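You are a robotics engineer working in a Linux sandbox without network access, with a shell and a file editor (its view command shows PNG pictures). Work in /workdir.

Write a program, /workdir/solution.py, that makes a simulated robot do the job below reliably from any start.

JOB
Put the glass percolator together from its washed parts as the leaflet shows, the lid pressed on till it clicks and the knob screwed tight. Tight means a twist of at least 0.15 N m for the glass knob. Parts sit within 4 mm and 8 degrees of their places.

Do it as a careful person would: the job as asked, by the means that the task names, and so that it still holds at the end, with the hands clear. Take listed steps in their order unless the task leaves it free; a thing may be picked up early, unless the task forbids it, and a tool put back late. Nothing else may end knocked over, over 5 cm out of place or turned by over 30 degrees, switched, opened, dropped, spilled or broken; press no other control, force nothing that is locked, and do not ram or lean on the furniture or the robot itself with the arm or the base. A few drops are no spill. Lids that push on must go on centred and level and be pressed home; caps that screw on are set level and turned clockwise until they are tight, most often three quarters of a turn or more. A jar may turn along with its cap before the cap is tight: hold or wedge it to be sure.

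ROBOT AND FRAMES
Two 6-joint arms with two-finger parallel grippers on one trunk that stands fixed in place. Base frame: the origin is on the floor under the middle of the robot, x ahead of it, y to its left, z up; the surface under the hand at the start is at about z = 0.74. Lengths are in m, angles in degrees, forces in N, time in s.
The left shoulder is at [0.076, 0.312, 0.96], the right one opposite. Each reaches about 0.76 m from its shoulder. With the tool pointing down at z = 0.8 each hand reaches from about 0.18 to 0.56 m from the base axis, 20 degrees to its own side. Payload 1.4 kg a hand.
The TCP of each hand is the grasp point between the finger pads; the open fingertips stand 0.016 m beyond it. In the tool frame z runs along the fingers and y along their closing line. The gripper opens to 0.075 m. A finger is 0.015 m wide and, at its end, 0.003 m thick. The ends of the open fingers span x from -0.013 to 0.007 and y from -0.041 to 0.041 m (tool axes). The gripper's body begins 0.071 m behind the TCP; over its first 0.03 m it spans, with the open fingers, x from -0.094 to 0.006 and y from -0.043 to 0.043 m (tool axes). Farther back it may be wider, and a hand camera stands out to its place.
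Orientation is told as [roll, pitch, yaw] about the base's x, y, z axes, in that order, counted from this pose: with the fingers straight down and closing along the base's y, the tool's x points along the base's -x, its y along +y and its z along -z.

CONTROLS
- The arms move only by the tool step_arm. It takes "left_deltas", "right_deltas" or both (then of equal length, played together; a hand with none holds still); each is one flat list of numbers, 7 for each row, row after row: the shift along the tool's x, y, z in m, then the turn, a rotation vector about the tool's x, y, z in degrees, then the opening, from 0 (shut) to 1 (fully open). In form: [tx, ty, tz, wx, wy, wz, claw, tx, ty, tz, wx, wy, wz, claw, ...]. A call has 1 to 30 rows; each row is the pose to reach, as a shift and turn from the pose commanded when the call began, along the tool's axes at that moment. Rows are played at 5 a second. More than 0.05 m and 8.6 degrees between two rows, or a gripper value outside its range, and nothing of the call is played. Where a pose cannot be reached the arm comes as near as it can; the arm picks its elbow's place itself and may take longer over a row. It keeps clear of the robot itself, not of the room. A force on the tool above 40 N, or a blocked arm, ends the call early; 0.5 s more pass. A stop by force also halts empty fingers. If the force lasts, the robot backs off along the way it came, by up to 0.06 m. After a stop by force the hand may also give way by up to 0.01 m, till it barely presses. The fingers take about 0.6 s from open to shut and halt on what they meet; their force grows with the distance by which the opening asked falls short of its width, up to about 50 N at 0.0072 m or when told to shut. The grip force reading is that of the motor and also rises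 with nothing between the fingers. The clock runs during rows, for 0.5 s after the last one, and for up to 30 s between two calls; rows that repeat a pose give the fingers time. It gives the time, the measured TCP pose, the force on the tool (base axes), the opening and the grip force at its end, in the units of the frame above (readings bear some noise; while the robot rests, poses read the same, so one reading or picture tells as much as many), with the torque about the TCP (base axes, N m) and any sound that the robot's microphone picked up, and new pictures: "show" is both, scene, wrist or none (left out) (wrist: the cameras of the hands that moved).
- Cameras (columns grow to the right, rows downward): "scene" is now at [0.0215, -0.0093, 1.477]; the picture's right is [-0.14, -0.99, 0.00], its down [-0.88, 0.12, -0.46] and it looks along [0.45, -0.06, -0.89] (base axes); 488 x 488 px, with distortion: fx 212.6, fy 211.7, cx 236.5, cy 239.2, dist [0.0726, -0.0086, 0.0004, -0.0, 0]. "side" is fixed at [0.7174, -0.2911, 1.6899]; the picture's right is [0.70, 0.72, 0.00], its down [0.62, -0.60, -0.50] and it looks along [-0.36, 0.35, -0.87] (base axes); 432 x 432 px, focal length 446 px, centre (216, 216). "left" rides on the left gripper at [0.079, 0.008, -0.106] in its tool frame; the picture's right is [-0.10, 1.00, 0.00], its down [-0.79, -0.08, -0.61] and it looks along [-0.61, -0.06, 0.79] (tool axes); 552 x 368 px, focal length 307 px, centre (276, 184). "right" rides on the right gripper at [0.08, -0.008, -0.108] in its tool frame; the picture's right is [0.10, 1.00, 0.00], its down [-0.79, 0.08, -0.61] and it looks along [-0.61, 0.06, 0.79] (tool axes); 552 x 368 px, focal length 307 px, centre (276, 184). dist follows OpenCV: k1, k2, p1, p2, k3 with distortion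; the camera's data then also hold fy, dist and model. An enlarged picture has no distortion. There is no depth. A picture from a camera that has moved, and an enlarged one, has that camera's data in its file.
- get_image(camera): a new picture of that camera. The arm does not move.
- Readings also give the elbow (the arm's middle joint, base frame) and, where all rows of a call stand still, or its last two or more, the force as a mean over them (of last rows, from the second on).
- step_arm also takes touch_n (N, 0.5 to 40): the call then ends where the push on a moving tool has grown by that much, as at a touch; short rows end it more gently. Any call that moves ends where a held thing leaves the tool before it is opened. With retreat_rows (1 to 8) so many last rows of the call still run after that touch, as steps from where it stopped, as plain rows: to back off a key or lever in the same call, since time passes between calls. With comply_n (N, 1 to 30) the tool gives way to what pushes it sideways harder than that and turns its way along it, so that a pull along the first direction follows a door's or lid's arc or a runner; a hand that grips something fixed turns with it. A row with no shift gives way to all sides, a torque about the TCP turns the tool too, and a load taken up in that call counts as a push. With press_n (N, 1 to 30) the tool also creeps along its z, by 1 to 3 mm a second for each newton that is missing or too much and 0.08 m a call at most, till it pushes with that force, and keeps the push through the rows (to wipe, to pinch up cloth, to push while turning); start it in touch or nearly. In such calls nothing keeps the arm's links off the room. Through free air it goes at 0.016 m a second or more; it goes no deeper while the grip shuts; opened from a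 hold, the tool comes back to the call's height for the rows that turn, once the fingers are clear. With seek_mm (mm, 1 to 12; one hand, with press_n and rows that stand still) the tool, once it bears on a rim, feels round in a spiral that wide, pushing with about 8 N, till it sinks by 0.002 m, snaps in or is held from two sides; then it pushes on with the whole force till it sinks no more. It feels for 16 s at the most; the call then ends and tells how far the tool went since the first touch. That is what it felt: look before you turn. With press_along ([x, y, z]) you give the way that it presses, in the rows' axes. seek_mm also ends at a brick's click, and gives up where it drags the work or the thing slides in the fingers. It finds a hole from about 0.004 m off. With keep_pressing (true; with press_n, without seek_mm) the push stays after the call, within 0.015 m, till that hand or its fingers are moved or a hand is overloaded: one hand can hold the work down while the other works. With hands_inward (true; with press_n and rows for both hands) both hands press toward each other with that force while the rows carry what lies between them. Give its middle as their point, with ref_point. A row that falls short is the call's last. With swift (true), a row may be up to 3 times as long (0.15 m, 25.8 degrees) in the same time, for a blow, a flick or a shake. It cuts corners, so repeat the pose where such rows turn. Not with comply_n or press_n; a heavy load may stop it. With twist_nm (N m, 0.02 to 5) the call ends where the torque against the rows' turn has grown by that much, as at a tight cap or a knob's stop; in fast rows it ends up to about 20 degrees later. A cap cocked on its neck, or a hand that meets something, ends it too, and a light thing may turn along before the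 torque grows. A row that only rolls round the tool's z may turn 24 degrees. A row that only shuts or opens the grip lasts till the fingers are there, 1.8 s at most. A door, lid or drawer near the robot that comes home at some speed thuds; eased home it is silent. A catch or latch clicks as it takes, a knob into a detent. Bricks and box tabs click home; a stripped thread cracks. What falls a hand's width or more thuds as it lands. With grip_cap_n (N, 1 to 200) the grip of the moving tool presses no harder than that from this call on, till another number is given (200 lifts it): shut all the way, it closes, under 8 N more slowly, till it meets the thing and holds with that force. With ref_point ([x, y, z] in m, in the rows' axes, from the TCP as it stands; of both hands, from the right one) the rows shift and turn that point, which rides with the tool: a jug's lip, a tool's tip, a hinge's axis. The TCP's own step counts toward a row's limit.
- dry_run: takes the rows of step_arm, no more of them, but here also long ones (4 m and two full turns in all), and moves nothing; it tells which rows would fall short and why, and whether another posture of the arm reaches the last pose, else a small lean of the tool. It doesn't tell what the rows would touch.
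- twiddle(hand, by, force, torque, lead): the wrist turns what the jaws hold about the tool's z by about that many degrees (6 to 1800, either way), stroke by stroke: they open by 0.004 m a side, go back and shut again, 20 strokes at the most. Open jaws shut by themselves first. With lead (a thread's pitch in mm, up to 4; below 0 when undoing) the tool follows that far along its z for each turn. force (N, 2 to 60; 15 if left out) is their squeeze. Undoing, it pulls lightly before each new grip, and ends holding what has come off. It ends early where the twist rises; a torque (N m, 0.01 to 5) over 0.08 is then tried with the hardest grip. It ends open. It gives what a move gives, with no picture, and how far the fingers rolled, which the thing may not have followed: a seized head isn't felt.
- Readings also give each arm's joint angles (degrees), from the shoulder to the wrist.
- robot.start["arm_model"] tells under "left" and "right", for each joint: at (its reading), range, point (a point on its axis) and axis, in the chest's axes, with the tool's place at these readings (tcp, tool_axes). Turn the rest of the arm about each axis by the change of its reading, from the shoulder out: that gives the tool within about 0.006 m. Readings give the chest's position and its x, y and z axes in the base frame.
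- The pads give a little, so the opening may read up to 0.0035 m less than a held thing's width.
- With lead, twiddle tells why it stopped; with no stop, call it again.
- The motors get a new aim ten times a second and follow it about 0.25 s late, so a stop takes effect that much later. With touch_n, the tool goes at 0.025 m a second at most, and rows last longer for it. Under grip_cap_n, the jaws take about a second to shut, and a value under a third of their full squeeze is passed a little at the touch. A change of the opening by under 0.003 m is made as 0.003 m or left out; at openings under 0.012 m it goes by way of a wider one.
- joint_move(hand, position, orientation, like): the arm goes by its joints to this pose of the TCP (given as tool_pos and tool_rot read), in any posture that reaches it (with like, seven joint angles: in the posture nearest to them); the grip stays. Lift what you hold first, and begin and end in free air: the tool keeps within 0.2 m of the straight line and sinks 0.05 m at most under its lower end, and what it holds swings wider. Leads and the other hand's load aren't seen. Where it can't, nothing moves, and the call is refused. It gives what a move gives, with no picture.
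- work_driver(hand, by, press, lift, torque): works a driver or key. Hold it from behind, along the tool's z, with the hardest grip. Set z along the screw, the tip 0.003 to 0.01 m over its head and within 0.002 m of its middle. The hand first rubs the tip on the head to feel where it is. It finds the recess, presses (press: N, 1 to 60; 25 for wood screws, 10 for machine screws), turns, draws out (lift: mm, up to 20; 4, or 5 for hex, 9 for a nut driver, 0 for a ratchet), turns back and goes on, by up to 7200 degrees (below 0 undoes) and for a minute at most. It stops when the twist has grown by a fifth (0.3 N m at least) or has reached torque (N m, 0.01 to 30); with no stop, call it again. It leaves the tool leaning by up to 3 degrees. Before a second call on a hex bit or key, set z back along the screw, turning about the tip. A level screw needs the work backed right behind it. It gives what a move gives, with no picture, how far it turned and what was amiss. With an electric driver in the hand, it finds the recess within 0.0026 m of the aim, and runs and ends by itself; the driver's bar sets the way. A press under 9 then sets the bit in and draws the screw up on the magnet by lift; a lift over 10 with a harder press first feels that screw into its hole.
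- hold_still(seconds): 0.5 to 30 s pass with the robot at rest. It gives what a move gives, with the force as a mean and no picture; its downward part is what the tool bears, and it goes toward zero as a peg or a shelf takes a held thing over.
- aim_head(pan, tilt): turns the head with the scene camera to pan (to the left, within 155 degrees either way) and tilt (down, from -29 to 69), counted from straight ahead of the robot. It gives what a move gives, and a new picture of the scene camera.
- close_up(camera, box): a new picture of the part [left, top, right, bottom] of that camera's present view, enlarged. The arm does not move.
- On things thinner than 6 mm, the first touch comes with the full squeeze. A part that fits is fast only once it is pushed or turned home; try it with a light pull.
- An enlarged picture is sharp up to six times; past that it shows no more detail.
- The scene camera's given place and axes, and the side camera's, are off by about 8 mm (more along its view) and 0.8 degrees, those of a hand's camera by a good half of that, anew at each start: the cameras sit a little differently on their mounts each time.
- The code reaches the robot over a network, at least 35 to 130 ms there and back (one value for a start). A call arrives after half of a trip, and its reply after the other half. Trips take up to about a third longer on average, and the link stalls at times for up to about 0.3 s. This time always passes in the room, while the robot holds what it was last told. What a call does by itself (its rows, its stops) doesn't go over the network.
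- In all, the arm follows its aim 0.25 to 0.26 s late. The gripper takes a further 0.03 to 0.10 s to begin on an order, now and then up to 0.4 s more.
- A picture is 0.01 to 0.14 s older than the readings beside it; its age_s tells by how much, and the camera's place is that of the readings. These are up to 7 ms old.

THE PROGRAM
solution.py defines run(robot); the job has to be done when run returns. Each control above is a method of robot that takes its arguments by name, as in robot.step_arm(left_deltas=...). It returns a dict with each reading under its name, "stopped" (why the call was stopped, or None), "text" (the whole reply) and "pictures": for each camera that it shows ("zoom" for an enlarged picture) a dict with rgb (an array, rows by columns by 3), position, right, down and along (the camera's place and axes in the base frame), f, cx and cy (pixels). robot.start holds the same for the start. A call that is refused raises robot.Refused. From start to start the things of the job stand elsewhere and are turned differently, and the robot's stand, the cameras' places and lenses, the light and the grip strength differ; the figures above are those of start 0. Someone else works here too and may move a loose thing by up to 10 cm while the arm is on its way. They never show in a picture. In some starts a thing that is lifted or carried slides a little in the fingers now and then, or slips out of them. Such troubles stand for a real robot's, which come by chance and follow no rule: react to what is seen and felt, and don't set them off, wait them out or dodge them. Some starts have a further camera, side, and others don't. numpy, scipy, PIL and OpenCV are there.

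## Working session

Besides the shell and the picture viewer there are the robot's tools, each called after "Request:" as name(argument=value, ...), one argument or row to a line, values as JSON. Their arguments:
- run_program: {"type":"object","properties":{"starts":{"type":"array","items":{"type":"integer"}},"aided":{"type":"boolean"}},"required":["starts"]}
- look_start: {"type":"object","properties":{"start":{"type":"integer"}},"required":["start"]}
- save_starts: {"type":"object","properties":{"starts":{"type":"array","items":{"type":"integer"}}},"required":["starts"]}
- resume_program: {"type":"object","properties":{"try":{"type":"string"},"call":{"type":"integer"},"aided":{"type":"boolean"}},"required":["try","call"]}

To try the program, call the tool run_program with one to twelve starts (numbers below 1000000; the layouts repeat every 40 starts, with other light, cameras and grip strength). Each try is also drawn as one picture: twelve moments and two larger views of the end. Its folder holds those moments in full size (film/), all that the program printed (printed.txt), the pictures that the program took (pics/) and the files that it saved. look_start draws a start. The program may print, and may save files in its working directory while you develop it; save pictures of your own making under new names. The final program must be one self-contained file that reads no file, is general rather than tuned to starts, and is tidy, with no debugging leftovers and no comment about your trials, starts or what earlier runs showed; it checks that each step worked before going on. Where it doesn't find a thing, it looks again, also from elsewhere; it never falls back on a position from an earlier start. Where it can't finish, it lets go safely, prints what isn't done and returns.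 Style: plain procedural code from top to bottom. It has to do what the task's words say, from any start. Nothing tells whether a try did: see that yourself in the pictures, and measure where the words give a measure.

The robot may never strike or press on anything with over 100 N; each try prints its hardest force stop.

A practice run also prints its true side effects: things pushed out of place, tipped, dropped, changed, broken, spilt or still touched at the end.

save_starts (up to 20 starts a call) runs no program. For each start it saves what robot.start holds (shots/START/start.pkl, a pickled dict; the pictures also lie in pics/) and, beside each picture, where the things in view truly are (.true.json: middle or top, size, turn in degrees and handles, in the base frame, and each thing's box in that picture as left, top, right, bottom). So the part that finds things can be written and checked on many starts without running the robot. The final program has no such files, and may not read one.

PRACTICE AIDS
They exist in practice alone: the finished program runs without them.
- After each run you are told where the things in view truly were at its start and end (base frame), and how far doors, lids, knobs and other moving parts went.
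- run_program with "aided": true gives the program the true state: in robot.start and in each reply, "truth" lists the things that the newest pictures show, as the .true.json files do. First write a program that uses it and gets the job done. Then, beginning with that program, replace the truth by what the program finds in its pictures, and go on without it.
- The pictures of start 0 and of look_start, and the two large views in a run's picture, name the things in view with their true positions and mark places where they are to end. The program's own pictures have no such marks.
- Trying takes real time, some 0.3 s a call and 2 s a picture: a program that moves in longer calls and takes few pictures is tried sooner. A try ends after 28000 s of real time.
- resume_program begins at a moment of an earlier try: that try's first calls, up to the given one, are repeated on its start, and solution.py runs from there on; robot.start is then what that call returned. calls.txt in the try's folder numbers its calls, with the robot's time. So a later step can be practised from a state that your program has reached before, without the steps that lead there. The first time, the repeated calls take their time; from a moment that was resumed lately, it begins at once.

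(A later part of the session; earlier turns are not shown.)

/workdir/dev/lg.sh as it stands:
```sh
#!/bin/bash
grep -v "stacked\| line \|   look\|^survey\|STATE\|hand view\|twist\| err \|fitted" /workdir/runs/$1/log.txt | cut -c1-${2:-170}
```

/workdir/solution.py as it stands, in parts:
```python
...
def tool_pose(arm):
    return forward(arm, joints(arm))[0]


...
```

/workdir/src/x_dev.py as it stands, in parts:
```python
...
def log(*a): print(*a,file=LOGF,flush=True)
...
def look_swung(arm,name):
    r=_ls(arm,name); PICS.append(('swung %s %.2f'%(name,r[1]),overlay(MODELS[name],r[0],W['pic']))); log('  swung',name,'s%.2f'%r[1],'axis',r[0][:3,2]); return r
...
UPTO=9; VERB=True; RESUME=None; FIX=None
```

```bash
cd /workdir; dev/lg.sh 060_start86 220; sed -n 1,400p src/g_pick.py
```

```text
  362 route ring cost=2.49 left=1.0 yaw=-25.32 pitch=-10.0 goal=[  0.34   0.15   0.74 -28.19 -10.  ]
  383 picked ring grasp=[-2.11 16.98 12.  ] open=5.1 pitch=-10.73 roll=-3.08 true-pot [-129.21  305.2 ] z 65 tilt 3 | bel [-133.41  306.91   63.56] F [-0.  0. -0.]
  386 down ring  true-pot [-126.21  207.2 ] z 5 tilt 0 | bel [-129.68  207.92    2.06] F [-2.  1.  4.]
  388 route ring cost=0.01 left=0.0 yaw=58.47 pitch=-22.0 goal=0.0
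  417 picked ring grasp=[ 5.74 17.31 16.14] open=3.0 pitch=-23.6 roll=-0.18 true-pot [-128.21  207.2 ] z 46 tilt 1 | bel [-132.04  204.71   46.13] F [-0. -2. -1.]
  428 entered ring ok=1.0 true-pot [-0.21  1.2 ] z 155 tilt 2 | bel [ -0.97  -0.85 155.1 ] F [-2. -1. -0.]
  429 lowered ring  true-pot [-0.21  1.2 ] z 155 tilt 2 | bel [ -0.97  -0.85 155.1 ] F [-2. -1. -0.]
  432 released ring  true-pot [0.79 1.2 ] z 143 tilt 0 F [-0. -1. -0.]
  437 ring ring flat=0.63 caught=0.65 at=[  0.42   0.5  143.07] tilt_=[-0.63 -0.56] true-pot [0.79 1.2 ] z 143 tilt 0 F [-1. -0. -1.]
PRINT 437 giving up: upto
PRINT 439 not done: glass knob
PRINT 440 END 396s [('stem', 4, 0), ('spring', 62, 0), ('collar', 80, 0), ('basket', 89, 0), ('filter', 91, 0), ('plate', 125, 0), ('lid', 125, 0), ('ring', 143, 0), ('knob', 0, 0)]
peak MB 164


# ---------------------------------------------------------------- taking a part

# The part's width where it is gripped, how high above its underside the fingertips go, and the squeeze in N.
GRIP = {STEM: (0.0078, 0.095, 30), SPRING: (0.013, 0.004, 10), COLLAR: (0.020, 0.0015, 20), BASKET: (0.0124, 0.024, 30),
        FILTER: (0.021, 0.006, 20), PLATE: (0.0176, 0.004, 20), LID: (0.028, 0.0195, 40), RING: (0.0045, -0.005, 12),
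        KNOB: (0.038, 0.004, 30)}
# The share of its edges that a hand's camera has to find for the part to count as seen.
GOOD = {POT: 0.42, STEM: 0.3, SPRING: 0.25, COLLAR: 0.45, BASKET: 0.45, FILTER: 0.55, PLATE: 0.45, LID: 0.45,
        RING: 0.55, KNOB: 0.35}
# For a part that has tipped over: the tilts at which it rests, where along its axis it is gripped and its width there,
# and from how far askew it falls into the next better rest.
TIPPED = {STEM: ((100,), 0.095, 0.0078, 22), SPRING: ((90,), 0.009, 0.013, 15), COLLAR: ((90,), 0.0045, 0.020, 45),
          BASKET: ((90, 180), 0.018, 0.060, 28), FILTER: ((131, 180), 0.001, 0.053, 65),
          PLATE: ((148, 180), 0.001, 0.059, 72), RING: ((24,), 0, 0.0045, 90), KNOB: ((90, 180), 0.010, 0.038, 25)}
PAD, TIP = np.array([-0.001, 0, 0.011]), FINGER_OUTLINE[2] * [1, 0, 1] / 1000
RING_WALL = 0.0174
POT_BODY = np.array([[0.046, 0], [0.046, 0.13], [0, 0.13]])
YAWS = np.arange(-105, 106, 15.0)


def standing(pose):
    return pose[2, 2] > 0.8


def heart(name):
    """The point on the part's axis round which the most of it lies."""
    return UP * min(SIZE[name][1] / 2, 0.018)


def lowest(name, rot):
    """How far the part reaches down from its origin when it is turned like this."""
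    profile = MODELS[name]["profile"] if name != SPRING else np.array([[0.0065, 0], [0.0065, 0.018]])
    return (profile @ [-np.hypot(*rot[:2, 2]), rot[2, 2]]).min()


def resting(name, at, yaw, tilt):
    """The pose of a part that rests with its heart over that point and its top tilted toward that yaw."""
    rot = Rotation.from_euler("yz", [tilt, yaw], degrees=True).as_matrix()
    return frame(rot, at - np.r_[(rot @ heart(name))[:2], lowest(name, rot)])


def foot(name, pose, yaw=0.0):
    """The point that a grip of the part is reckoned from: the middle of its underside, if it stands."""
    ground = pose[2, 3] + lowest(name, pose[:3, :3])
    if name == RING:
        # On its blocks the ring has room beneath it. It is gripped a little inside of its wall's middle,
        # so that it can only tip toward the far side.
        wall = pose[2, 3] - RING_WALL * level(yaw - 90) @ pose[:3, 2]
        ground = -np.inf if ground > TABLE + 0.016 else ground - 0.0005
        return np.r_[(pose[:3, 3] + 0.001 * level(yaw + 90))[:2], max(wall, ground - GRIP[name][1])]
    if standing(pose) or name not in TIPPED:
        return pose[:3, 3]
    at = carry(pose, UP * TIPPED[name][1])
    return np.r_[at[:2], max(at[2] - 0.007, ground + 0.0015) - GRIP[name][1]]


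def grip_pose(name, at, yaw, pitch):
    """The tool's pose that grips the part when it stands at that point."""
    rot = attitude(yaw, pitch)
    pos = at - rot @ (PAD + [0.002, RING_WALL, 0] if name == RING else PAD)
    pos[..., 2] = at[..., 2] + GRIP[name][1] - (rot[..., 2, :] @ FINGER_OUTLINE[1:3].T / 1000).min(-1)
    return frame(rot, pos)


def wide_gap(name, stands=True):
    if stands:
        return GRIP[name][0] + (0.014 if name in (BASKET, RING) else 0.02)
    return min(TIPPED[name][2] + 0.02, FULL_GAP)


def stand_off(name, at):
    """From where the hand comes to a part: from above, and from the front where the part is close to the robot."""
    return UP * (0.06 if name == STEM else 0.045) + level(0) * np.clip(0.26 - at[..., :1], 0, 0.04)


def postures(world, arm, goals, away, gap, skip):
    """Joint angles for these tool poses, and a cost for each:
    it has to be reached, also so far away, with room round it."""
    shape, cost = goals.shape[:-2], np.full(goals.shape[:-2], np.inf)
    q, high = np.zeros(shape + (6,)), np.zeros(shape + (6,))
    ok = np.hypot(*np.moveaxis(carry(goals, np.array([[-0.044, 0, -0.17]]))[..., 0, :2] - arm["base"][:2], -1, 0)) < 0.6
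    for poses, out in ((goals, q), (shifted(goals, away), high)):
        if ok.any():
            out[ok], miss = inverse(arm, poses[ok], None if out is q else q[ok])
            ok[ok] = miss < 0.001
    if ok.any():
        room = np.minimum(*(clearance(world, arm, each[ok], gap, None, skip) for each in (q, high)))
        straight = np.maximum(ELBOW[0] + 18 - np.minimum(q[ok][:, 2], high[ok][:, 2]), 0)
        cost[ok] = np.abs(q[ok][:, 5]) / 100 + (straight / 9) ** 2 + crowding(room)
    return q, cost


def vantage(world, arm, goals, points, aside, gap):
    """Joint angles from which the hand's camera takes in these points and so much round them, with few of them
    behind the hand or the pot: for the first of these tool poses that will do, or for one that is farther back
    or leans less."""
    poses, cost = [], []
    for rank, goal in enumerate(goals):
        for back in (0, 0.025, 0.05, 0.08):
            for lean in (0, 10, 20):
                rot = turn(goal[:3, 1] * np.radians(lean)) @ goal[:3, :3]
                poses.append(frame(rot, goal[:3, 3] - back * np.cross(goal[:3, 1], UP)))
                cost.append(rank / len(goals) + back / 0.06 + lean / 15)
    q, miss = inverse(arm, np.array(poses))
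    around = (points[:, None] + aside * level(np.arange(0, 360, 90))).reshape(-1, 3)
    own = [carry(arm["grasp"], MODELS[arm["held"]]["at"])] if arm["held"] else []
    hulls = [ConvexHull(corners).equations for corners in hand_bodies(gap) + own]
    for k, pose in enumerate(poses):
        uv = project(dict(arm["lens"], camera=pose @ arm["mount"]), around)[0]
        in_tool = carry(np.linalg.inv(pose), points)
        hidden = np.any([behind_hull(planes, in_tool, arm["mount"][:3, 3]) for planes in hulls], 0)
        if POT in world["parts"]:
            pot = pot_axis(world)
            hidden |= behind_solid(POT_BODY, points - pot, carry(pose, arm["mount"][:3, 3]) - pot)
        outside = np.maximum(np.maximum(-uv, uv - arm["lens"]["size"]), 0).max()
        cost[k] += min(outside / 15, 20) + 12 * hidden.mean() ** 2
    cost += np.minimum(crowding(clearance(world, arm, q, gap, load(arm))), 50) + 1000 * (miss > 0.002)
    if cost.min() > 50:
        raise Trouble("the %s hand has no room to look" % arm["hand"])
    return q[cost.argmin()]


def spun(pose, angles):
    return [pose @ frame(turn(UP * np.radians(angle)), np.zeros(3)) for angle in angles]


def locate_spring(pose, pic, aside):
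    """The spring's turns are all alike, so it fits nearly as well farther away and tilted: try such poses as well."""
    m = MODELS[SPRING]
    found = locate(m, spun(pose, range(0, 360, 30)), pic, aside, aside, spin=20)
    for _ in range(2):
        middle, axis = carry(found[0], heart(SPRING)), found[0][:3, 2]
        way = unit(middle - pic["camera"][:3, 3])
        deeper = np.linspace(-0.01, 0.01, 5)[:, None]
        rots = turn(11 * deeper * np.sign(way @ axis) * unit(np.cross(way, axis)))
        guesses = frame(rots, middle + deeper * way - rots @ middle) @ found[0]
        best = locate(m, [each for guess in guesses for each in spun(guess, (-35, 0, 35))], pic, 0.002, 0, 16, spin=20)
        if best[1] < found[1] + 0.01:
            break
        found = best
    return found


def look(arm, name, pose, aside, solids=()):
    """Find the part near that pose in a new picture.
    Gives its pose, the share of it that was found, and the covariance."""
    m = MODELS[name]
    pic = snap(arm, carry(pose, m["at"][m["at"][:, 2] > 0.1] if name == POT else m["at"]), aside + 0.003)
    pic["solids"] = solids
    if name == SPRING:
        return locate_spring(pose, pic, aside)
    found = locate(m, [pose], pic, aside, aside)
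    if aside > 0.01 and found[1] < GOOD[name] + 0.15:
        middle = carry(pose, m["at"].mean(0))
        rots = turn(level(np.arange(0, 360, 45)) * np.radians(4))
        again = locate(m, frame(rots, middle - rots @ middle) @ pose, pic, aside, aside, 8)
        return max(found, again, key=lambda x: x[1])
    # Of two fits that are about as good, the one that is nearer to what was expected is kept.
    near = fit(m, pose, [pic], (0.01, 0.01, 0.01, 6, 6, 0.01), spans=(4, 3, 2, 2))
    return near if near[1] > found[1] - 0.05 else found


def look_tipped(arm, name, at, aside):
    """Find the part near that point in any of the ways in which it can rest."""
    pic = snap(arm, at[None] + heart(name), aside + max(SIZE[name]))
    yaws = range(0, 180 if name == SPRING else 360, 5 if name == STEM else 10)
    poses = [resting(name, at, yaw, tilt) for tilt in (0, *TIPPED[name][0]) for yaw in (yaws if tilt % 180 else [0])]
    if name == SPRING:
        poses = [each for pose in poses for each in spun(pose, (0, 90, 180, 270))]
    return locate(MODELS[name], poses, pic, aside, 0, 12, spin=30 if name == SPRING else 0.01)


def reach(arm, goal, **options):
    """Move the tool in a straight line to that pose, or as near to it as the joints allow."""
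    now = tool_pose(arm)
    share = np.linspace(0, 1, 2 + int(np.linalg.norm(goal[:3, 3] - now[:3, 3]) / 0.012))[1:, None]
    rots = turn(share * turn_of(goal[:3, :3] @ now[:3, :3].T)) @ now[:3, :3]
    line = frame(rots, now[:3, 3] + share * (goal[:3, 3] - now[:3, 3]))
    path, miss = inverse(arm, line, joints(arm), 1.0)
    if miss.max() > 0.015:
        raise Trouble("the %s hand does not reach so far" % arm["hand"])
    glide(arm, path, **options)


def rise(arm, by, **options):
    reach(arm, shifted(tool_pose(arm), UP * by), **options)


def settle(arm, point, goal, aside, deep):
    """Bring a point that rides with the tool to the goal, within so much aside and so much in height."""
    for _ in range(3):
        miss = goal - carry(tool_pose(arm), point)
        if np.hypot(*miss[:2]) < aside and abs(miss[2]) < deep:
            break
        tolerance = np.array([aside * 80, deep * 110, 9, aside * 150, 9, 9])
        creep(arm, way_to(arm, point, goal, [0, 1, 3]), tolerance)


def look_swung(arm, name):
    """Find the held part where it has swung round in the fingers. The ring can also roll round its own wall."""
    m, angles = MODELS[name], np.radians(np.arange(-60, 61, 12))
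    rots = turn([[roll, pitch, 0] for roll in (angles if name == RING else [0]) for pitch in angles])
    poses = tool_pose(arm) @ frame(rots, PAD - rots @ PAD) @ arm["grasp"]
    pic = snap(arm, carry(poses, m["at"][::20]).reshape(-1, 3), 0.005)
    return locate(m, poses, pic, 0.008, 0, 12, tilt=12, spin=20 if name == SPRING else 0.01)


def see_grip(arm):
    """See how the part lies in the fingers. Gives whether that is still about as it was gripped."""
    name, before = arm["held"], tool_pose(arm) @ arm["grasp"]
    if arm["opening"] < GRIP[name][0] * 0.6 - 0.002:
        raise Trouble("the %s is not in the fingers" % name)
    found = look(arm, name, before, 0.004)
    if found[1] < GOOD[name] + 0.08:
        found = max(found, look(arm, name, before, 0.02), key=lambda x: x[1])
    if found[1] < GOOD[name] * 0.7:
        found = look_swung(arm, name)
        if found[1] < GOOD[name]:
            return False
    arm["grasp"] = np.linalg.inv(tool_pose(arm)) @ found[0]
    return angle_between(found[0][:3, 2], before[:3, 2]) < 18


def check_grip(arm):
    arm["slipped"] = not see_grip(arm)
    if arm["slipped"]:
        raise Trouble("the %s has slipped in the fingers" % arm["held"])


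def on_table(arm, name, pose):
    """A fit that puts the part well under the table's top has the wrong scale: bring it up along the line of sight."""
    under = TABLE - pose[2, 3] - lowest(name, pose[:3, :3])
    line = carry(pose, heart(name)) - carry(tool_pose(arm), arm["mount"][:3, 3])
    return shifted(pose, line * under / line[2]) if under > 0.011 else pose


def sight(world, arm, name):
    """Find the part from where the hand is about to take it, and note where it stands or lies."""
    pose, rough = world["parts"][name], name in world["rough"]
    aside = unsure(arm, pose[:3, 3]) + 0.008 * rough
    seen, score, cov = look(arm, name, pose, aside)
    if name in TIPPED and score < GOOD[name] + 0.2 * rough:
        at = carry(pose, heart(name))
        tipped = look_tipped(arm, name, np.r_[at[:2], rests_on(world, None, at)], aside)
        seen, score, cov = tipped if tipped[1] > score + 0.03 else (seen, score, cov)
    if score < GOOD[name]:
        world["not at"].append((name, pose[:3, 3]))
        del world["parts"][name]
        distrust(arm)
        raise Trouble("the %s is not where it was" % name)
    if min(seen[2, 2], pose[2, 2]) > 0.98:
        seen = learn(arm, seen, cov, pose[:3, 3], 12 if rough else 3)
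    world["parts"][name] = on_table(arm, name, seen)
    world["rough"].discard(name)
    return world["parts"][name]


def sight_again(arm, name, pose):
    """Find the part from close by. Near the robot its platform may hide half of it."""
    seen, score, _ = look(arm, name, pose, 0.006)
    if score < GOOD[name] + 0.15:
        wider = look(arm, name, pose, 0.015)
        seen, score, _ = wider if wider[1] > score + 0.03 else (seen, score, _)
    if score < GOOD[name] * (0.85 if pose[0, 3] > 0.24 else 0.5):
        raise Trouble("the %s is not under the hand" % name)
    # A weak fit that is far off is worth less than what was seen before.
    far = np.linalg.norm(carry(seen - pose, heart(name))) > 0.007
    return pose if far and score < GOOD[name] else on_table(arm, name, seen)


def grip(arm, name, pose):
    """Shut the fingers on the part that is at this pose. They draw it to their middle."""
    set_gap(arm, 0, grip_cap_n=GRIP[name][2])
    send(arm, [arm["aim"]] * 3)
    grasp = np.linalg.inv(tool_pose(arm)) @ pose
    centring = RING_WALL * (name == RING) - carry(grasp, UP * (GRIP[name][1] + 0.006))[1]
    arm["held"], arm["grasp"] = name, shifted(grasp, [0, centring, 0])


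def pick(world, arm, name, yaw, pitch):
    """Take the part and lift it. Gives False, with nothing touched, if it turns out to lie otherwise than was thought,
    or too far away."""
    before = world["parts"][name]
    at, gap = foot(name, before, yaw), wide_gap(name, standing(before))
    above = shifted(grip_pose(name, at, yaw, pitch), stand_off(name, at))
    points, wider = carry(before, MODELS[name]["at"][::9]), min(gap + 0.015, FULL_GAP)
    world["failed"].append((arm["hand"], yaw, pitch))
    travel(world, arm, vantage(world, arm, [above], points, unsure(arm, at) / 2, wider), wider)
    seen = sight(world, arm, name)
    if standing(seen) != standing(before) or not standing(seen) and angle_between(seen[:3, 2], before[:3, 2]) > 30:
        world["failed"].pop()
        return False
    if 0.25 < np.hypot(*seen[:2, 2]) and not standing(seen):
        yaw += (heading(seen[:3, 2]) - yaw + 90) % 180 - 90
    goal = grip_pose(name, foot(name, seen, yaw), yaw, pitch)
    if inverse(arm, goal, joints(arm), 1.0)[1] > 0.002:
        return False
    above = shifted(goal, stand_off(name, at))
    if np.linalg.norm(above - tool_pose(arm)) > 0.2 or np.hypot(*(above - tool_pose(arm))[:2, 3]) > 0.015:
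        reach(arm, above)
    for height in (SIZE[name][1] - GRIP[name][1] + 0.005 if standing(seen) else 0.02, 0):
        goal = shifted(grip_pose(name, foot(name, seen, yaw), yaw, pitch), UP * height)
        reach(arm, goal, gap=gap, pace=0.5, free=height > 0)
        if height == 0:
            settle(arm, PAD, carry(goal, PAD), 0.001, 0.003)
        seen = sight_again(arm, name, seen)
    goal = grip_pose(name, foot(name, seen, yaw), yaw, pitch)
    settle(arm, PAD, carry(goal, PAD), 0.001 if name == RING else 0.0015, 0.0015)
    grip(arm, name, seen)
    del world["parts"][name]
    world["not at"], world["over pot"] = [], None
    rise(arm, 0.015, pace=0.5)
    reach(arm, shifted(goal, stand_off(name, at)))
    arm["slipped"] = not see_grip(arm)
    world["failed"] = world["failed"][-1:] if arm["slipped"] else []
    return True


def let_go(arm, gap):
    set_gap(arm, gap)
    arm["held"], arm["slipped"] = None, False


def put_down(world, arm, at, yaw, pitch):
    """Set the held part on the table at that point."""
    name, rot = arm["held"], attitude(yaw, pitch)
    axis = rot @ arm["grasp"][:3, 2]
    if abs(axis[2]) > 0.8:
        askew = turn_of(swing(axis, UP * np.sign(axis[2])))
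        rot = turn(askew * min(1, np.radians(5) / np.linalg.norm(askew))) @ rot
    held = frame(rot, np.zeros(3)) @ arm["grasp"]
    low = min(held[2, 3] + lowest(name, held[:3, :3]), (FINGER_OUTLINE @ rot[2]).min() / 1000)
    goal = frame(rot, at - np.r_[carry(held, heart(name))[:2], low])
    travel(world, arm, inverse(arm, shifted(goal, UP * 0.03))[0])
    reach(arm, shifted(goal, UP * -0.003), pace=0.3, free=False)
    note("down", name)
    held = tool_pose(arm) @ arm["grasp"]
    let_go(arm, min(arm["opening"] + (0.014 if name in (BASKET, RING) else 0.02), FULL_GAP))
    tilt = min(angle_between(held[:3, 2], way) for way in ((UP, -UP) if name in (SPRING, COLLAR) else (UP,)))
    rest = 0 if name not in TIPPED or tilt < TIPPED[name][3] + 10 else TIPPED[name][0][0]
    world["parts"][name] = resting(name, np.r_[carry(held, heart(name))[:2], TABLE], heading(held[:3, 2]), rest)
    world["rough"].add(name)
    world["over pot"] = None
    rise(arm, max(0.04, TABLE + max(SIZE[name]) + 0.035 - tool_pose(arm)[2, 3]), pace=0.5)
```

```bash
cd /workdir; cat src/h_place.py | sed -n 1,420p
```

```text
# ---------------------------------------------------------------- setting a part in its place

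STEM_TOP, NECK_TOP = 0.146, 0.157
# Heights above the table: of what the part has to go over, and of its underside when it is let go and when seated.
PLACE = {STEM: (0.132, 0.005, 0.004), SPRING: (STEM_TOP, 0.075, 0.062), COLLAR: (STEM_TOP, 0.083, 0.080),
         BASKET: (STEM_TOP, 0.092, 0.089), FILTER: (STEM_TOP, 0.098, 0.091), PLATE: (STEM_TOP, 0.127, 0.125),
         LID: (STEM_TOP, 0.127, 0.125), RING: (0.163, 0.161, 0.143), KNOB: (NECK_TOP, 0.1535, 0.147)}
# These have room at first, and have to be lined up only at this height:
# with the pot's floor, the basket's tube and the pot's rim.
NARROWS = {STEM: 0.03, FILTER: 0.125, LID: SIZE[POT][1]}
THREADED = (SPRING, COLLAR, BASKET, FILTER, PLATE)
HOVER, RING_BIAS, RING_FORK = 0.007, 0.001, 0.0315
# How the ring may catch on the lid's neck: its tilt, and how far it hangs out to its low side.
RING_SLANTS = (15, 0), (23, 0), (31, 0.002), (33, 0.008), (34, 0.0135)


def release_height(name, pitch):
    """How low the part can be brought before it is let go, without the fingers meeting the pot's rim."""
    loose = PLACE[name][1]
    if name in (LID, RING, KNOB):
        return loose
    sections = np.array([FINGER_BODIES[0][4:], FINGER_WAIST, FINGER_BODIES[1][4:5] + FINGER_BODIES[1][6:]])
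    corners = both_fingers(sections, GRIP[name][0] + 0.008)[0]
    edges = np.vstack([np.linspace(corners[0, 1], corners[1, 1]), np.linspace(corners[1, 1], corners[2, 1]),
                       np.linspace(corners[0, 3], corners[1, 3]), np.linspace(corners[1, 3], corners[2, 3])])
    points = carry(grip_pose(name, np.array([0, 0, loose]), 0, pitch), edges / 1000)
    return loose + max(0, 0.134 - points[np.hypot(*points[:, :2].T) > 0.04, 2].min())


def best_place(world, arm, name, pitch):
    """The best yaw to set the part into the pot with, and its cost."""
    pot = pot_axis(world)
    yaws = heading(pot - arm["base"]) + YAWS
    entry, loose = PLACE[name][0], release_height(name, pitch)
    goals = grip_pose(name, pot + UP * loose, yaws, pitch)
    cost = postures(world, arm, goals, UP * (entry + 0.025 - loose), GRIP[name][0] + 0.006, (POT, name))[1]
    return yaws[cost.argmin()], cost.min()


def stack_solids(world, names):
    """These parts as things that hide what is behind them, as far as they are in the pot. The spring hides nothing."""
    poses = {POT: np.eye(4), **world["stack"]}
    return [(MODELS[name]["profile"], world["parts"][POT] @ pose) for name, pose in poses.items()
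            if name in names and name != SPRING]


def held_solid(arm):
    if arm["held"] in (None, SPRING):
        return []
    return [(MODELS[arm["held"]]["profile"], tool_pose(arm) @ arm["grasp"])]


def see_pot(world, arm, aside):
    """Find the pot in the hand's camera by its rim, or by its lid once that is on."""
    known, lift = world["parts"][POT], UP * PLACE[LID][2]
    name = LID if LID in world["stack"] else POT
    solids = held_solid(arm) + stack_solids(world, (RING, KNOB))
    for window in (aside, aside + 0.012):
        seen, score, cov = look(arm, name, shifted(known, lift) if name == LID else known, window, solids)
        if score > GOOD[name]:
            break
    else:
        distrust(arm)
        raise Trouble("the pot is not where it was")
    lever = np.eye(6)
    if name == POT:
        lever[:3, 3:] = np.cross(np.eye(3), -lift)
        seen = seen @ upright(lift)
    if aside > 0.01:
        seen = learn(arm, seen, lever @ cov @ lever.T, known[:3, 3] + lift)
    world["parts"][POT] = frame(known[:3, :3], seen[:3, 3] - lift)


def come_to_pot(world, arm, goals, gap=None):
    """Move to one of these tool poses, or near it, and find the pot from there."""
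    top = pot_axis(world, SIZE[POT][1])
    rim = top + SIZE[POT][0] * level(np.arange(0, 360, 15))
    travel(world, arm, vantage(world, arm, goals, rim, unsure(arm, top) / 2, gap or arm["opening"]), gap)
    if arm["held"]:
        check_grip(arm)
    see_pot(world, arm, unsure(arm, top))


def see_stacked(world, arm, name, slack, above=0.0):
    """Measure how a part stands in the pot: in its seat, or up to so much above it.
    Gives the share of it that was found."""
    pot, m = world["parts"][POT], MODELS[name]
    pose = pot @ world["stack"][name]
    points = carry(pose, m["at"][m["at"][:, 2] > 0.1] if name == STEM else m["at"])
    pic = snap(arm, np.vstack([points, points + UP * above]), 0.006)
    pic["solids"] = stack_solids(world, set(SIZE) - {name}) + held_solid(arm)
    guesses = [pose] + [shifted(pose, pic["camera"][:3, :2] @ shift * project(pic, pose[:3, 3])[1] / pic["f"])
                        for _, shift in slide(m, pose, pic, 40)]
    guesses += [shifted(pose, UP * height) for height in np.arange(0.004, above, 0.004)]
    guesses = [each for guess in guesses for each in spun(guess, (0, 90, 180, 270) if name == SPRING else (0,))]
    prior = pot @ upright(UP * PLACE[name][2]) if above == 0 else None
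    pose, score, _ = max((fit(m, guess, [pic], slack, prior) for guess in guesses), key=lambda x: x[1])
    if score > 0.2:
        world["stack"][name] = np.linalg.inv(pot) @ pose
    return score


def see_stem(world, arm):
    return see_stacked(world, arm, STEM, (0.001, 0.001, 0.0004, 0.7, 0.7, 0.01))


def check_seat(world, arm, name, yaw, pitch):
    """See whether a part has slid down the stem to its seat. One that hangs above it is taken hold of, to be set anew.
    Gives whether it was to be seen."""
    seat, slack = PLACE[name][2], (0.0015, 0.0015, 0.004, 3, 3, 20 if name == SPRING else 0.01)
    score = see_stacked(world, arm, name, slack, STEM_TOP - seat + 0.004)
    pose = world["parts"][POT] @ world["stack"][name]
    hangs = world["stack"][name][2, 3] > max(seat + 0.004, release_height(name, pitch) - 0.003)
    if hangs and score > GOOD[name] + 0.1 * (name == SPRING):
        goal = grip_pose(name, pose[:3, 3], yaw, pitch)
        reach(arm, frame(goal[:3, :3], np.r_[goal[:2, 3], tool_pose(arm)[2, 3]]), gap=GRIP[name][0] + 0.008, pace=0.5)
        reach(arm, goal, pace=0.3, free=False)
        grip(arm, name, pose)
        del world["stack"][name]
        raise Trouble("the %s hangs above its seat" % name)
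    world["stack"][name] = upright(UP * seat)
    return score > GOOD[name]


def target(world, name, height):
    """The point at that height on the axis that the part has to follow, and the way of that axis."""
    guide = world["parts"][POT] @ (world["stack"][STEM] if name in THREADED else np.eye(4))
    return carry(guide, UP * (world["parts"][POT][2, 3] + height - guide[2, 3])), guide[:3, 2]


def hold_at(arm, at, axis, yaw):
    """The tool's pose that holds the part's underside at that point, along that axis."""
    if arm["held"] == RING:
        axis = turn(level(yaw) * np.radians(-4)) @ axis
    held = tool_pose(arm) @ arm["grasp"]
    rot = swing(held[:3, 2], axis) @ tool_pose(arm)[:3, :3]
    rot = turn(axis * np.radians((yaw - heading(rot[:, 1]) + 270) % 360 - 180)) @ rot
    return frame(rot, at - rot @ arm["grasp"][:3, 3])


def line_up(world, arm, name, yaw, entry):
    """Bring the part over its place, so that a turn of the shoulder alone will thread it on at that height."""
    enough = {STEM: 0.002, LID: 0.0008, KNOB: 0.0009}.get(name, 0.0006)
    reach(arm, hold_at(arm, *target(world, name, entry + HOVER), yaw), pace=0.5)
    for _ in range(10):
        if name != STEM:
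            # Deep in the pot, the stem is seen through glass, which bends its outline.
            check_grip(arm)
        see_pot(world, arm, 0.005)
        at, axis = target(world, name, entry)
        if name == RING:
            # Squeezed at its wall and seen at a slant, the ring looks nearer than it is.
            at = at - RING_BIAS * level(yaw)
        held = tool_pose(arm) @ arm["grasp"]
        step = way_to(arm, arm["grasp"][:3, 3], at, [0, 1, 3])
        miss = np.abs(step[[0, 3]] * [0.0075, 0.0043]).max()
        note("line", name, step=step[[0, 1, 3]], miss=miss * 1000, q=arm["q"])
        if held[2, 3] < at[2] + 0.002 or angle_between(held[:3, 2], axis) > (8 if name == RING else 3.5):
            rise(arm, 0.012, pace=0.5)
            reach(arm, hold_at(arm, *target(world, name, entry + HOVER), yaw), pace=0.3)
        elif miss < enough:
            return
        else:
            creep(arm, step * [1, 0, 1, 1, 1, 1], np.array([0.04, 9, 9, 0.09, 9, 9]))
    if miss > enough + 0.001:
        raise Trouble("the %s cannot be lined up" % name)


def height_of(world, arm):
    """How high the held part's underside is above the pot's."""
    return (tool_pose(arm) @ arm["grasp"])[2, 3] - world["parts"][POT][2, 3]


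def sink(world, arm, height):
    """Lower the held part to that height by the shoulder alone, pressing with a few newtons at most.
    Gives whether it got there."""
    start = arm["q"] + arm["sag"]
    name = arm["held"]
    step = way_to(arm, arm["grasp"][:3, 3], target(world, name, height)[0], [0, 1, 3])[1]
    shoulder = np.eye(6)[1]
    for lead in (0.7, 1.0, 1.3, 1.6):
        aims = [start + shoulder * (lead * arm["friction"][1] + share * step) for share in (0.3, 0.6, 0.8, 1, 1, 1)]
        send(arm, aims[0 if lead < 1 else 3:])
        if height_of(world, arm) < height + 0.002:
            break
    send(arm, [arm["q"] + arm["sag"]])
    return height_of(world, arm) < height + 0.003


def press_lid(arm):
    """Press the lid down, harder step by step, till it clicks."""
    middle = carry(arm["grasp"], UP * 0.025)
    for force in (6, 10, 14, 17, 20, 23, 26, 29):
        press(arm, middle, force)
        if "snap" in arm["heard"] or "click" in arm["heard"]:
            break
    press(arm, middle, 0)
    note("pressed", LID, force=force)
    if "snap" not in arm["heard"] and "click" not in arm["heard"]:
        raise Trouble("the lid does not click")


def see_knob(world, arm):
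    """How far the knob stands above its seat, or None where it does not stand level on the lid."""
    score = see_stacked(world, arm, KNOB, (0.001, 0.001, 0.004, 4, 4, 0.01), 0.01)
    knob, world["stack"][KNOB] = world["stack"][KNOB], upright(UP * PLACE[KNOB][2])
    return knob[2, 3] - PLACE[KNOB][2] if score > GOOD[KNOB] and angle_between(knob[:3, 2], UP) < 8 else None


def see_ring(world, arm):
    """Find the ring flat on the lid or caught aslant on its neck. Gives its pose from the pot's foot, along the
    base's axes, and the share of it that was found."""
    pot, m = pot_axis(world), MODELS[RING]
    pic = snap(arm, pot[None] + UP * 0.15, 0.036)
    pic["solids"] = stack_solids(world, set(SIZE) - {RING})
    flat = fit(m, upright(pot + UP * PLACE[RING][2]), [pic], (0.0015, 0.0015, 0.0008, 1.5, 1.5, 0.01))
    guesses = [frame(turn(level(way + 90) * np.radians(tilt)), pot + UP * 0.1517 + aside * level(way))
               for way in range(0, 360, 20) for tilt, aside in RING_SLANTS]
    caught = max([fit(m, guess, [pic], (0.002, 0.002, 0.004, 6, 6, 0.01)) for guess in guesses]
                 + [locate(m, guesses, pic, 0.006, 0, 12)], key=lambda x: x[1])
    note("ring", RING, flat=flat[1], caught=caught[1], at=(caught[0][:3, 3] - pot) * 1000, tilt_=np.degrees(caught[0][:2, 2]))
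    pose, score, _ = flat if flat[1] > caught[1] - 0.05 else caught
    return shifted(pose, -pot), score


def turn_across(world, arm, way, gap):
    """Turn the hand above the lid so that its fingers close along that way, as nearly as they can.
    Gives the tool's turn."""
    pot = pot_axis(world)
    yaws, pitches = heading(pot - arm["base"]) + YAWS, PLACE_PITCHES[:, None]
    rots = attitude(yaws, pitches)
    q, cost = postures(world, arm, frame(rots, pot + UP * 0.18 - rots @ TIP), UP * -0.035, gap, (POT,))
    cost += 8 * (level(yaws) @ way) ** 2 + slant_cost(pitches)
    if cost.min() == np.inf:
        raise Trouble("the hand has no room above the lid")
    best = np.unravel_index(cost.argmin(), cost.shape)
    travel(world, arm, q[best], gap)
    see_pot(world, arm, 0.008)
    return rots[best]


def push_ring(world, arm, high):
    """Push the ring down the neck with a fingertip on either side of it, beginning on its highest point."""
    out = unit(high * [1, 1, 0])
    rot = turn_across(world, arm, out, RING_FORK)
    pot = pot_axis(world)
    start = pot + out * min(high @ out - RING_WALL + 0.001, 0) + UP * (max(high[2], NECK_TOP) + 0.004)
    reach(arm, frame(rot, start - rot @ TIP), pace=0.5)
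    see_pot(world, arm, 0.004)
    start, pot = start + pot_axis(world) - pot, pot_axis(world)
    settle(arm, TIP, start, 0.0007, 0.003)
    if np.hypot(*(start - pot)[:2]) > 0.001:
        reach(arm, frame(rot, pot + UP * (NECK_TOP + 0.001) - rot @ TIP), pace=0.3, free=False)
        settle(arm, TIP, pot + UP * (NECK_TOP + 0.001), 0.0007, 0.003)
    note("fork", RING, off=1000 * (carry(tool_pose(arm), TIP) - pot), askew=np.degrees(np.arccos(abs(rot[:, 1] @ out))))
    reach(arm, frame(rot, pot + UP * 0.146 - rot @ TIP), pace=0.3, free=False)
    note("forked", RING, off=1000 * (carry(tool_pose(arm), TIP) - pot))
    rise(arm, 0.025, pace=0.5)


def take_ring(world, arm, ring, high):
    """Take the ring by the highest point of its wall."""
    rot = turn_across(world, arm, unit(ring[:3, 2] * [1, 1, 0]), wide_gap(RING))
    pot = pot_axis(world)
    at = pot + np.r_[high[:2], max(high[2] - 0.006, NECK_TOP + 0.001)]
    for height in (0.01, 0):
        reach(arm, frame(rot, at + UP * height - rot @ TIP), pace=0.3)
        settle(arm, TIP, at + UP * height, 0.001, 0.001 + height)
    set_gap(arm, 0, grip_cap_n=GRIP[RING][2])
    arm["held"], arm["grasp"] = RING, np.linalg.inv(tool_pose(arm)) @ shifted(ring, pot)


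def seat_ring(world, arm, yaw, pitch):
    """See to it that the ring lies flat on the lid. Gives whether it is on the lid at all."""
    for _ in range(6):
        for aside in (0, 35, -35):
            rot = attitude(yaw + aside, pitch)
            travel(world, arm, inverse(arm, frame(rot, pot_axis(world, 0.19) - rot @ TIP))[0], 0.05)
            see_pot(world, arm, 0.005)
            ring, score = see_ring(world, arm)
            if score > 0.4:
                break
        else:
            return False
        if ring[2, 3] < PLACE[RING][2] + 0.002:
            return True
        high = carry(ring, UP * SIZE[RING][1]) + RING_WALL * unit(UP - ring[:3, 2] * ring[2, 2] + 1e-9)
        if np.hypot(*ring[:2, 3]) > 0.005:
            take_ring(world, arm, ring, high)
            raise Trouble("the ring hangs beside the lid's neck")
        push_ring(world, arm, high)
    raise Trouble("the ring does not go down")


def held_pitch(arm):
    """The hand's pitch when the part that it holds is upright."""
    return np.degrees(np.arctan2(arm["grasp"][0, 2], -arm["grasp"][2, 2]))


def viewpoint(world, arm, name):
    """The yaw and pitch at which this hand works best on the part in the pot."""
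    places = [best_place(world, arm, name, pitch) for pitch in PLACE_PITCHES]
    k = (np.array(places)[:, 1] + slant_cost(PLACE_PITCHES)).argmin()
    return places[k][0], PLACE_PITCHES[k]


def in_place(world, arm, name):
    """See with the hand, which is above the pot, whether the part is where it belongs."""
    if name == STEM:
        return see_stem(world, arm) > 0.25
    if name == KNOB:
        return see_knob(world, arm) is not None
    yaw, pitch = viewpoint(world, arm, name)
    return seat_ring(world, arm, yaw, pitch) if name == RING else check_seat(world, arm, name, yaw, pitch)


def place(world, arm, name):
    """Set the held part in its place and let it go."""
    world["over pot"], pitch = name, held_pitch(arm)
    yaw = best_place(world, arm, name, pitch)[0]
    entry, loose, seat = PLACE[name][0], release_height(name, pitch), PLACE[name][2]
    aside = level(yaw + 90) * (SIZE[name][0] + 0.015) * (1 if arm["hand"] == "left" else -1)
    above = pot_axis(world, entry + 0.025)
    come_to_pot(world, arm, [hold_at(arm, above + side * aside, UP, yaw) for side in (1, -1, 0)])
    if name in THREADED:
        see_stem(world, arm)
    above = target(world, name, entry + 0.02)
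    reach(arm, hold_at(arm, *above, yaw), pace=0.7)
    if name in NARROWS:
        check_grip(arm)
        settle(arm, arm["grasp"][:3, 3], above[0], 0.0015, 0.01)
        entry = NARROWS[name]
    if name == RING:
        # The finger inside the ring comes down on the lid's neck.
        fingertip = carry(tool_pose(arm), FINGER_OUTLINE / 1000)[:, 2].min()
        loose = NECK_TOP + (tool_pose(arm) @ arm["grasp"])[2, 3] - fingertip
        entry = loose + 0.001
    line_up(world, arm, name, yaw, entry)
    arm["heard"] = ""
    entered = sink(world, arm, max(entry - 0.006, loose))
    note("entered", name, ok=entered)
    if entered and loose < entry - 0.006:
        reach(arm, hold_at(arm, *target(world, name, loose), yaw), pace=0.3, free=False)
    note("lowered", name)
    if not entered or height_of(world, arm) > loose + 0.015:
        raise Trouble("the %s does not go on" % name)
    if name == LID:
        press_lid(arm)
    let_go(arm, GRIP[name][0] + 0.008)
    world["stack"][name] = upright(UP * seat)
    rise(arm, 0.03 + max(STEM_TOP - loose - GRIP[name][1], 0), pace=0.5)
    note("released", name)
    see_pot(world, arm, 0.004)
    if name in THREADED:
        see_stem(world, arm)
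        check_seat(world, arm, name, yaw, pitch)
    elif name != LID and not in_place(world, arm, name):
        del world["stack"][name]
        raise Trouble("the %s is not in its place" % name)
```

```bash
cd /workdir; cat > src/y_t.py <<'EOF'
RESUME=('059_start86',362); UPTO=8
_sg=see_grip
CNT={'n':0}
def see_grip(arm):
    r=_sg(arm); CNT['n']+=1
    if CNT['n'] in (1,4):
        f=look_swung(arm,arm['held']); log('FORCED',CNT['n'],r,f[1],1000*(f[0]-tool_pose(arm)@arm['grasp'])[:3,3]); return False
    return r
EOF
dev/b.sh x_dev.py y_t.py; python3 -c "import ast;ast.parse(open('solution.py').read())"
```

```text
(no output)
```

Request:
resume_program(
  try="runs/059_start86",
  call=362,
  aided=true,
)

```text
start 86: the program ran to its end; ended at 1250 s after 392 calls; force stops 0; side effects: none; picture: runs/061_start86/film.png
truly, at the start (base frame, m): percolator pot middle [0.453, -0.078, 0.806], turned -92.0 degrees; pump stem middle [0.518, 0.212, 0.811], turned 28.0 degrees; basket spring middle [0.415, 0.059, 0.749], turned 65.0 degrees; brass collar middle [0.338, 0.013, 0.744], turned 108.0 degrees; coffee basket middle [0.526, -0.306, 0.758], turned 104.0 degrees; mesh filter middle [0.346, -0.068, 0.75], turned 76.0 degrees; spreader plate middle [0.617, 0.183, 0.748], turned -94.0 degrees; sealing ring middle [0.319, 0.24, 0.762], turned -106.0 degrees; pot lid middle [0.384, -0.275, 0.756], turned -2.0 degrees; glass knob middle [0.547, -0.087, 0.754], turned 44.0 degrees; draining board middle [0.333, 0.288, 0.75], turned -106.0 degrees
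truly, at the end (base frame, m): percolator pot middle [0.444, -0.072, 0.806], turned -86.0 degrees; sealing ring middle [0.666, -0.058, 0.742], turned 144.0 degrees; pot lid middle [0.443, -0.059, 0.881], turned 28.0 degrees; glass knob middle [0.547, -0.087, 0.754], turned 44.0 degrees; draining board middle [0.333, 0.287, 0.75], turned -106.0 degrees
sealing ring: the sealing ring has slipped in the fingers
sealing ring: the right arm stopped: stopped in row 17 (right hand): the held thing left the tool; the commanded pose is now the measured one
sealing ring: the sealing ring is not where it was
sealing ring: the sealing ring is nowhere to be seen
sealing ring: the sealing ring is not where it was
sealing ring: the sealing ring is not under the hand
sealing ring: the sealing ring is not where it was
sealing ring: the sealing ring is not in the fingers
giving up: the sealing ring could not be fitted
not done: sealing ring, glass knob
END 536s [('stem', 4, 0), ('spring', 62, 0), ('collar', 80, 0), ('basket', 89, 0), ('filter', 91, 0), ('plate', 125, 0), ('lid', 125, 0), ('ring', 0, 180), ('knob', 0, 0)]
```

```bash
cd /workdir; dev/lg.sh 061_start86 220
```

```text
  362 route ring cost=2.49 left=1.0 yaw=-25.32 pitch=-10.0 goal=[  0.34   0.15   0.74 -28.19 -10.  ]
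  swung sealing ring s0.94 axis [-0.03 -0.03  1.  ]
FORCED 1 True 0.9354796365218542 [ 0.19 -0.06 -0.18]
  383 picked ring grasp=[-2.71 16.87 11.25] open=5.3 pitch=-9.87 roll=-1.89 true-pot [-130.21  305.2 ] z 66 tilt 2 | bel [-133.86  306.72   64.96] F [-1.  0.  0.]
  386 down ring  true-pot [-125.21  205.2 ] z 4 tilt 2 | bel [-127.81  206.29    3.1 ] F [-1.  0.  4.]
  388 route ring cost=0.01 left=0.0 yaw=58.2 pitch=-22.0 goal=0.0
  403 picked ring grasp=[ 2.92 17.45 14.95] open=4.0 pitch=-25.19 roll=-2.22 true-pot [-124.21  208.2 ] z 47 tilt 3 | bel [-127.46  205.17   47.72] F [-0. -0. -0.]
  swung sealing ring s0.92 axis [-0.04  0.06  1.  ]
FORCED 4 True 0.9245643328091323 [ 0.15  0.12 -0.12]
PRINT 410 sealing ring: the sealing ring has slipped in the fingers
  411 trouble ring  true-pot [2.79 3.2 ] z 167 tilt 4 | bel [  1.29   2.22 168.47] F [-3. -1. -1.]
  415 down ring  true-pot [ 80.79 -96.8 ] z 0 tilt 1 | bel [ 83.06 -95.35   1.72] F [-1. -1.  4.]
  429 route ring cost=0.02 left=0.0 yaw=16.6 pitch=-22.0 goal=0.0
  442 picked ring grasp=[ 6.7  17.27 15.68] open=2.9 pitch=-23.66 roll=-1.65 true-pot [ 76.79 -97.8 ] z 41 tilt 2 | bel [ 76.66 -96.05  44.48] F [ 2.  0. -0.]
  !! 443 stopped in row 17 (right hand): the held thing left the tool; the commanded pose is now the measured one ['heard: thud']
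PRINT 443 sealing ring: the right arm stopped: stopped in row 17 (right hand): the held thing left the tool; the commanded pose is now the measured one
  444 trouble ring  true-pot [243.79  35.2 ] z -6 tilt 91 F [-0. -0.  1.]
  463 ring ring flat=0.08 caught=0.26 at=[ -4.23  -3.37 153.76] tilt_=[-32.88  -2.79] true-pot [208.79  30.2 ] z -8 tilt 90 F [-1.  0. -1.]
  467 ring ring flat=0.11 caught=0.25 at=[ -2.43  -8.26 158.08] tilt_=[ -1.29 -26.99] true-pot [208.79  30.2 ] z -8 tilt 90 F [2. 1. 0.]
  471 ring ring flat=0.09 caught=0.21 at=[ -4.93   1.45 152.65] tilt_=[-22.53  17.13] true-pot [208.79  30.2 ] z -8 tilt 90 F [0. 0. 1.]
  471 route ring cost=9.72 left=0.0 yaw=23.85 pitch=-46.0 goal=[  0.58  -0.15   0.74  16.09 -46.  ]
  tipped sealing ring s0.35 at [692.6 -44.5 765.6] axis [ 0.41 -0.06  0.91]
PRINT 474 sealing ring: the sealing ring is not where it was
  475 trouble ring  true-pot [208.79  30.2 ] z -8 tilt 90 F [-4. -2.  1.]
PRINT 537 sealing ring: the sealing ring is nowhere to be seen
  538 trouble ring  true-pot [208.79  30.2 ] z -8 tilt 90 F [ 0. -1. -0.]
  549 route ring cost=14.62 left=0.0 yaw=8.86 pitch=-46.0 goal=[  0.43   0.12   0.74  63.63 -46.  ]
  tipped sealing ring s0.67 at [680.14  28.73 777.66] axis [ 0.4  -0.07  0.92]
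  553 route ring cost=8.35 left=1.0 yaw=-38.63 pitch=-46.0 goal=[  0.43   0.12   0.74 -25.95 -46.  ]
  swung sealing ring s0.32 axis [ 0.89 -0.23  0.39]
  601 picked ring grasp=[ 3.94 17.25 13.71] open=0.8 pitch=-59.16 roll=8.7 true-pot [209.79  30.2 ] z -9 tilt 90 | bel [157.7  129.51  91.05] F [ 1. -1. -0.]
  604 down ring  true-pot [209.79  30.2 ] z -9 tilt 90 | bel [-38.49 178.15   4.47] F [-2.  1.  4.]
  606 route ring cost=0.02 left=0.0 yaw=48.63 pitch=-22.0 goal=0.0
  tipped sealing ring s0.21 at [464.86 130.29 797.54] axis [0.26 0.27 0.93]
PRINT 612 sealing ring: the sealing ring is not where it was
  613 trouble ring  true-pot [209.79  30.2 ] z -9 tilt 90 F [ 0. -0. -0.]
  626 route ring drag=0.22 left=1.0 how=[  2.91 -52.  ] shift=[-0.07  0.04  0.  ]
  tipped sealing ring s0.70 at [702.22   4.6  754.17] axis [ 0.34 -0.04  0.94]
PRINT 636 sealing ring: the sealing ring is not under the hand
  637 trouble ring  true-pot [209.79  30.2 ] z -9 tilt 90 F [ 6. -3. -2.]
  650 route ring drag=-1.93 left=1.0 how=[-72.12 -52.  ] shift=[-0.06  0.06  0.  ]
  tipped sealing ring s0.36 at [683.85 -35.92 751.62] axis [-0.46  0.22  0.86]
PRINT 655 sealing ring: the sealing ring is not where it was
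  656 trouble ring  true-pot [209.79  30.2 ] z -9 tilt 90 F [-2.  1. -0.]
  721 route ring cost=9.76 left=0.0 yaw=22.03 pitch=-46.0 goal=[  0.58  -0.18   0.74  13.   -46.  ]
  tipped sealing ring s0.66 at [659.65   2.15 777.3 ] axis [ 0.4  -0.06  0.91]
PRINT 748 sealing ring: the sealing ring is not in the fingers
  MOVED 749 percolator pot [0.453, -0.078, 0.806] [0.442, -0.073, 0.806] -91.0 -87.0 0
  749 trouble ring  true-pot [224.62   3.22] z 0 tilt 180 | bel [166.08  69.47  81.08] F [ 4.  2. -1.]
PRINT 753 not done: sealing ring, glass knob
PRINT 754 END 536s [('stem', 4, 0), ('spring', 62, 0), ('collar', 80, 0), ('basket', 89, 0), ('filter', 91, 0), ('plate', 125, 0), ('lid', 125, 0), ('ring', 0, 180), ('knob', 0, 0)]
peak MB 504
```

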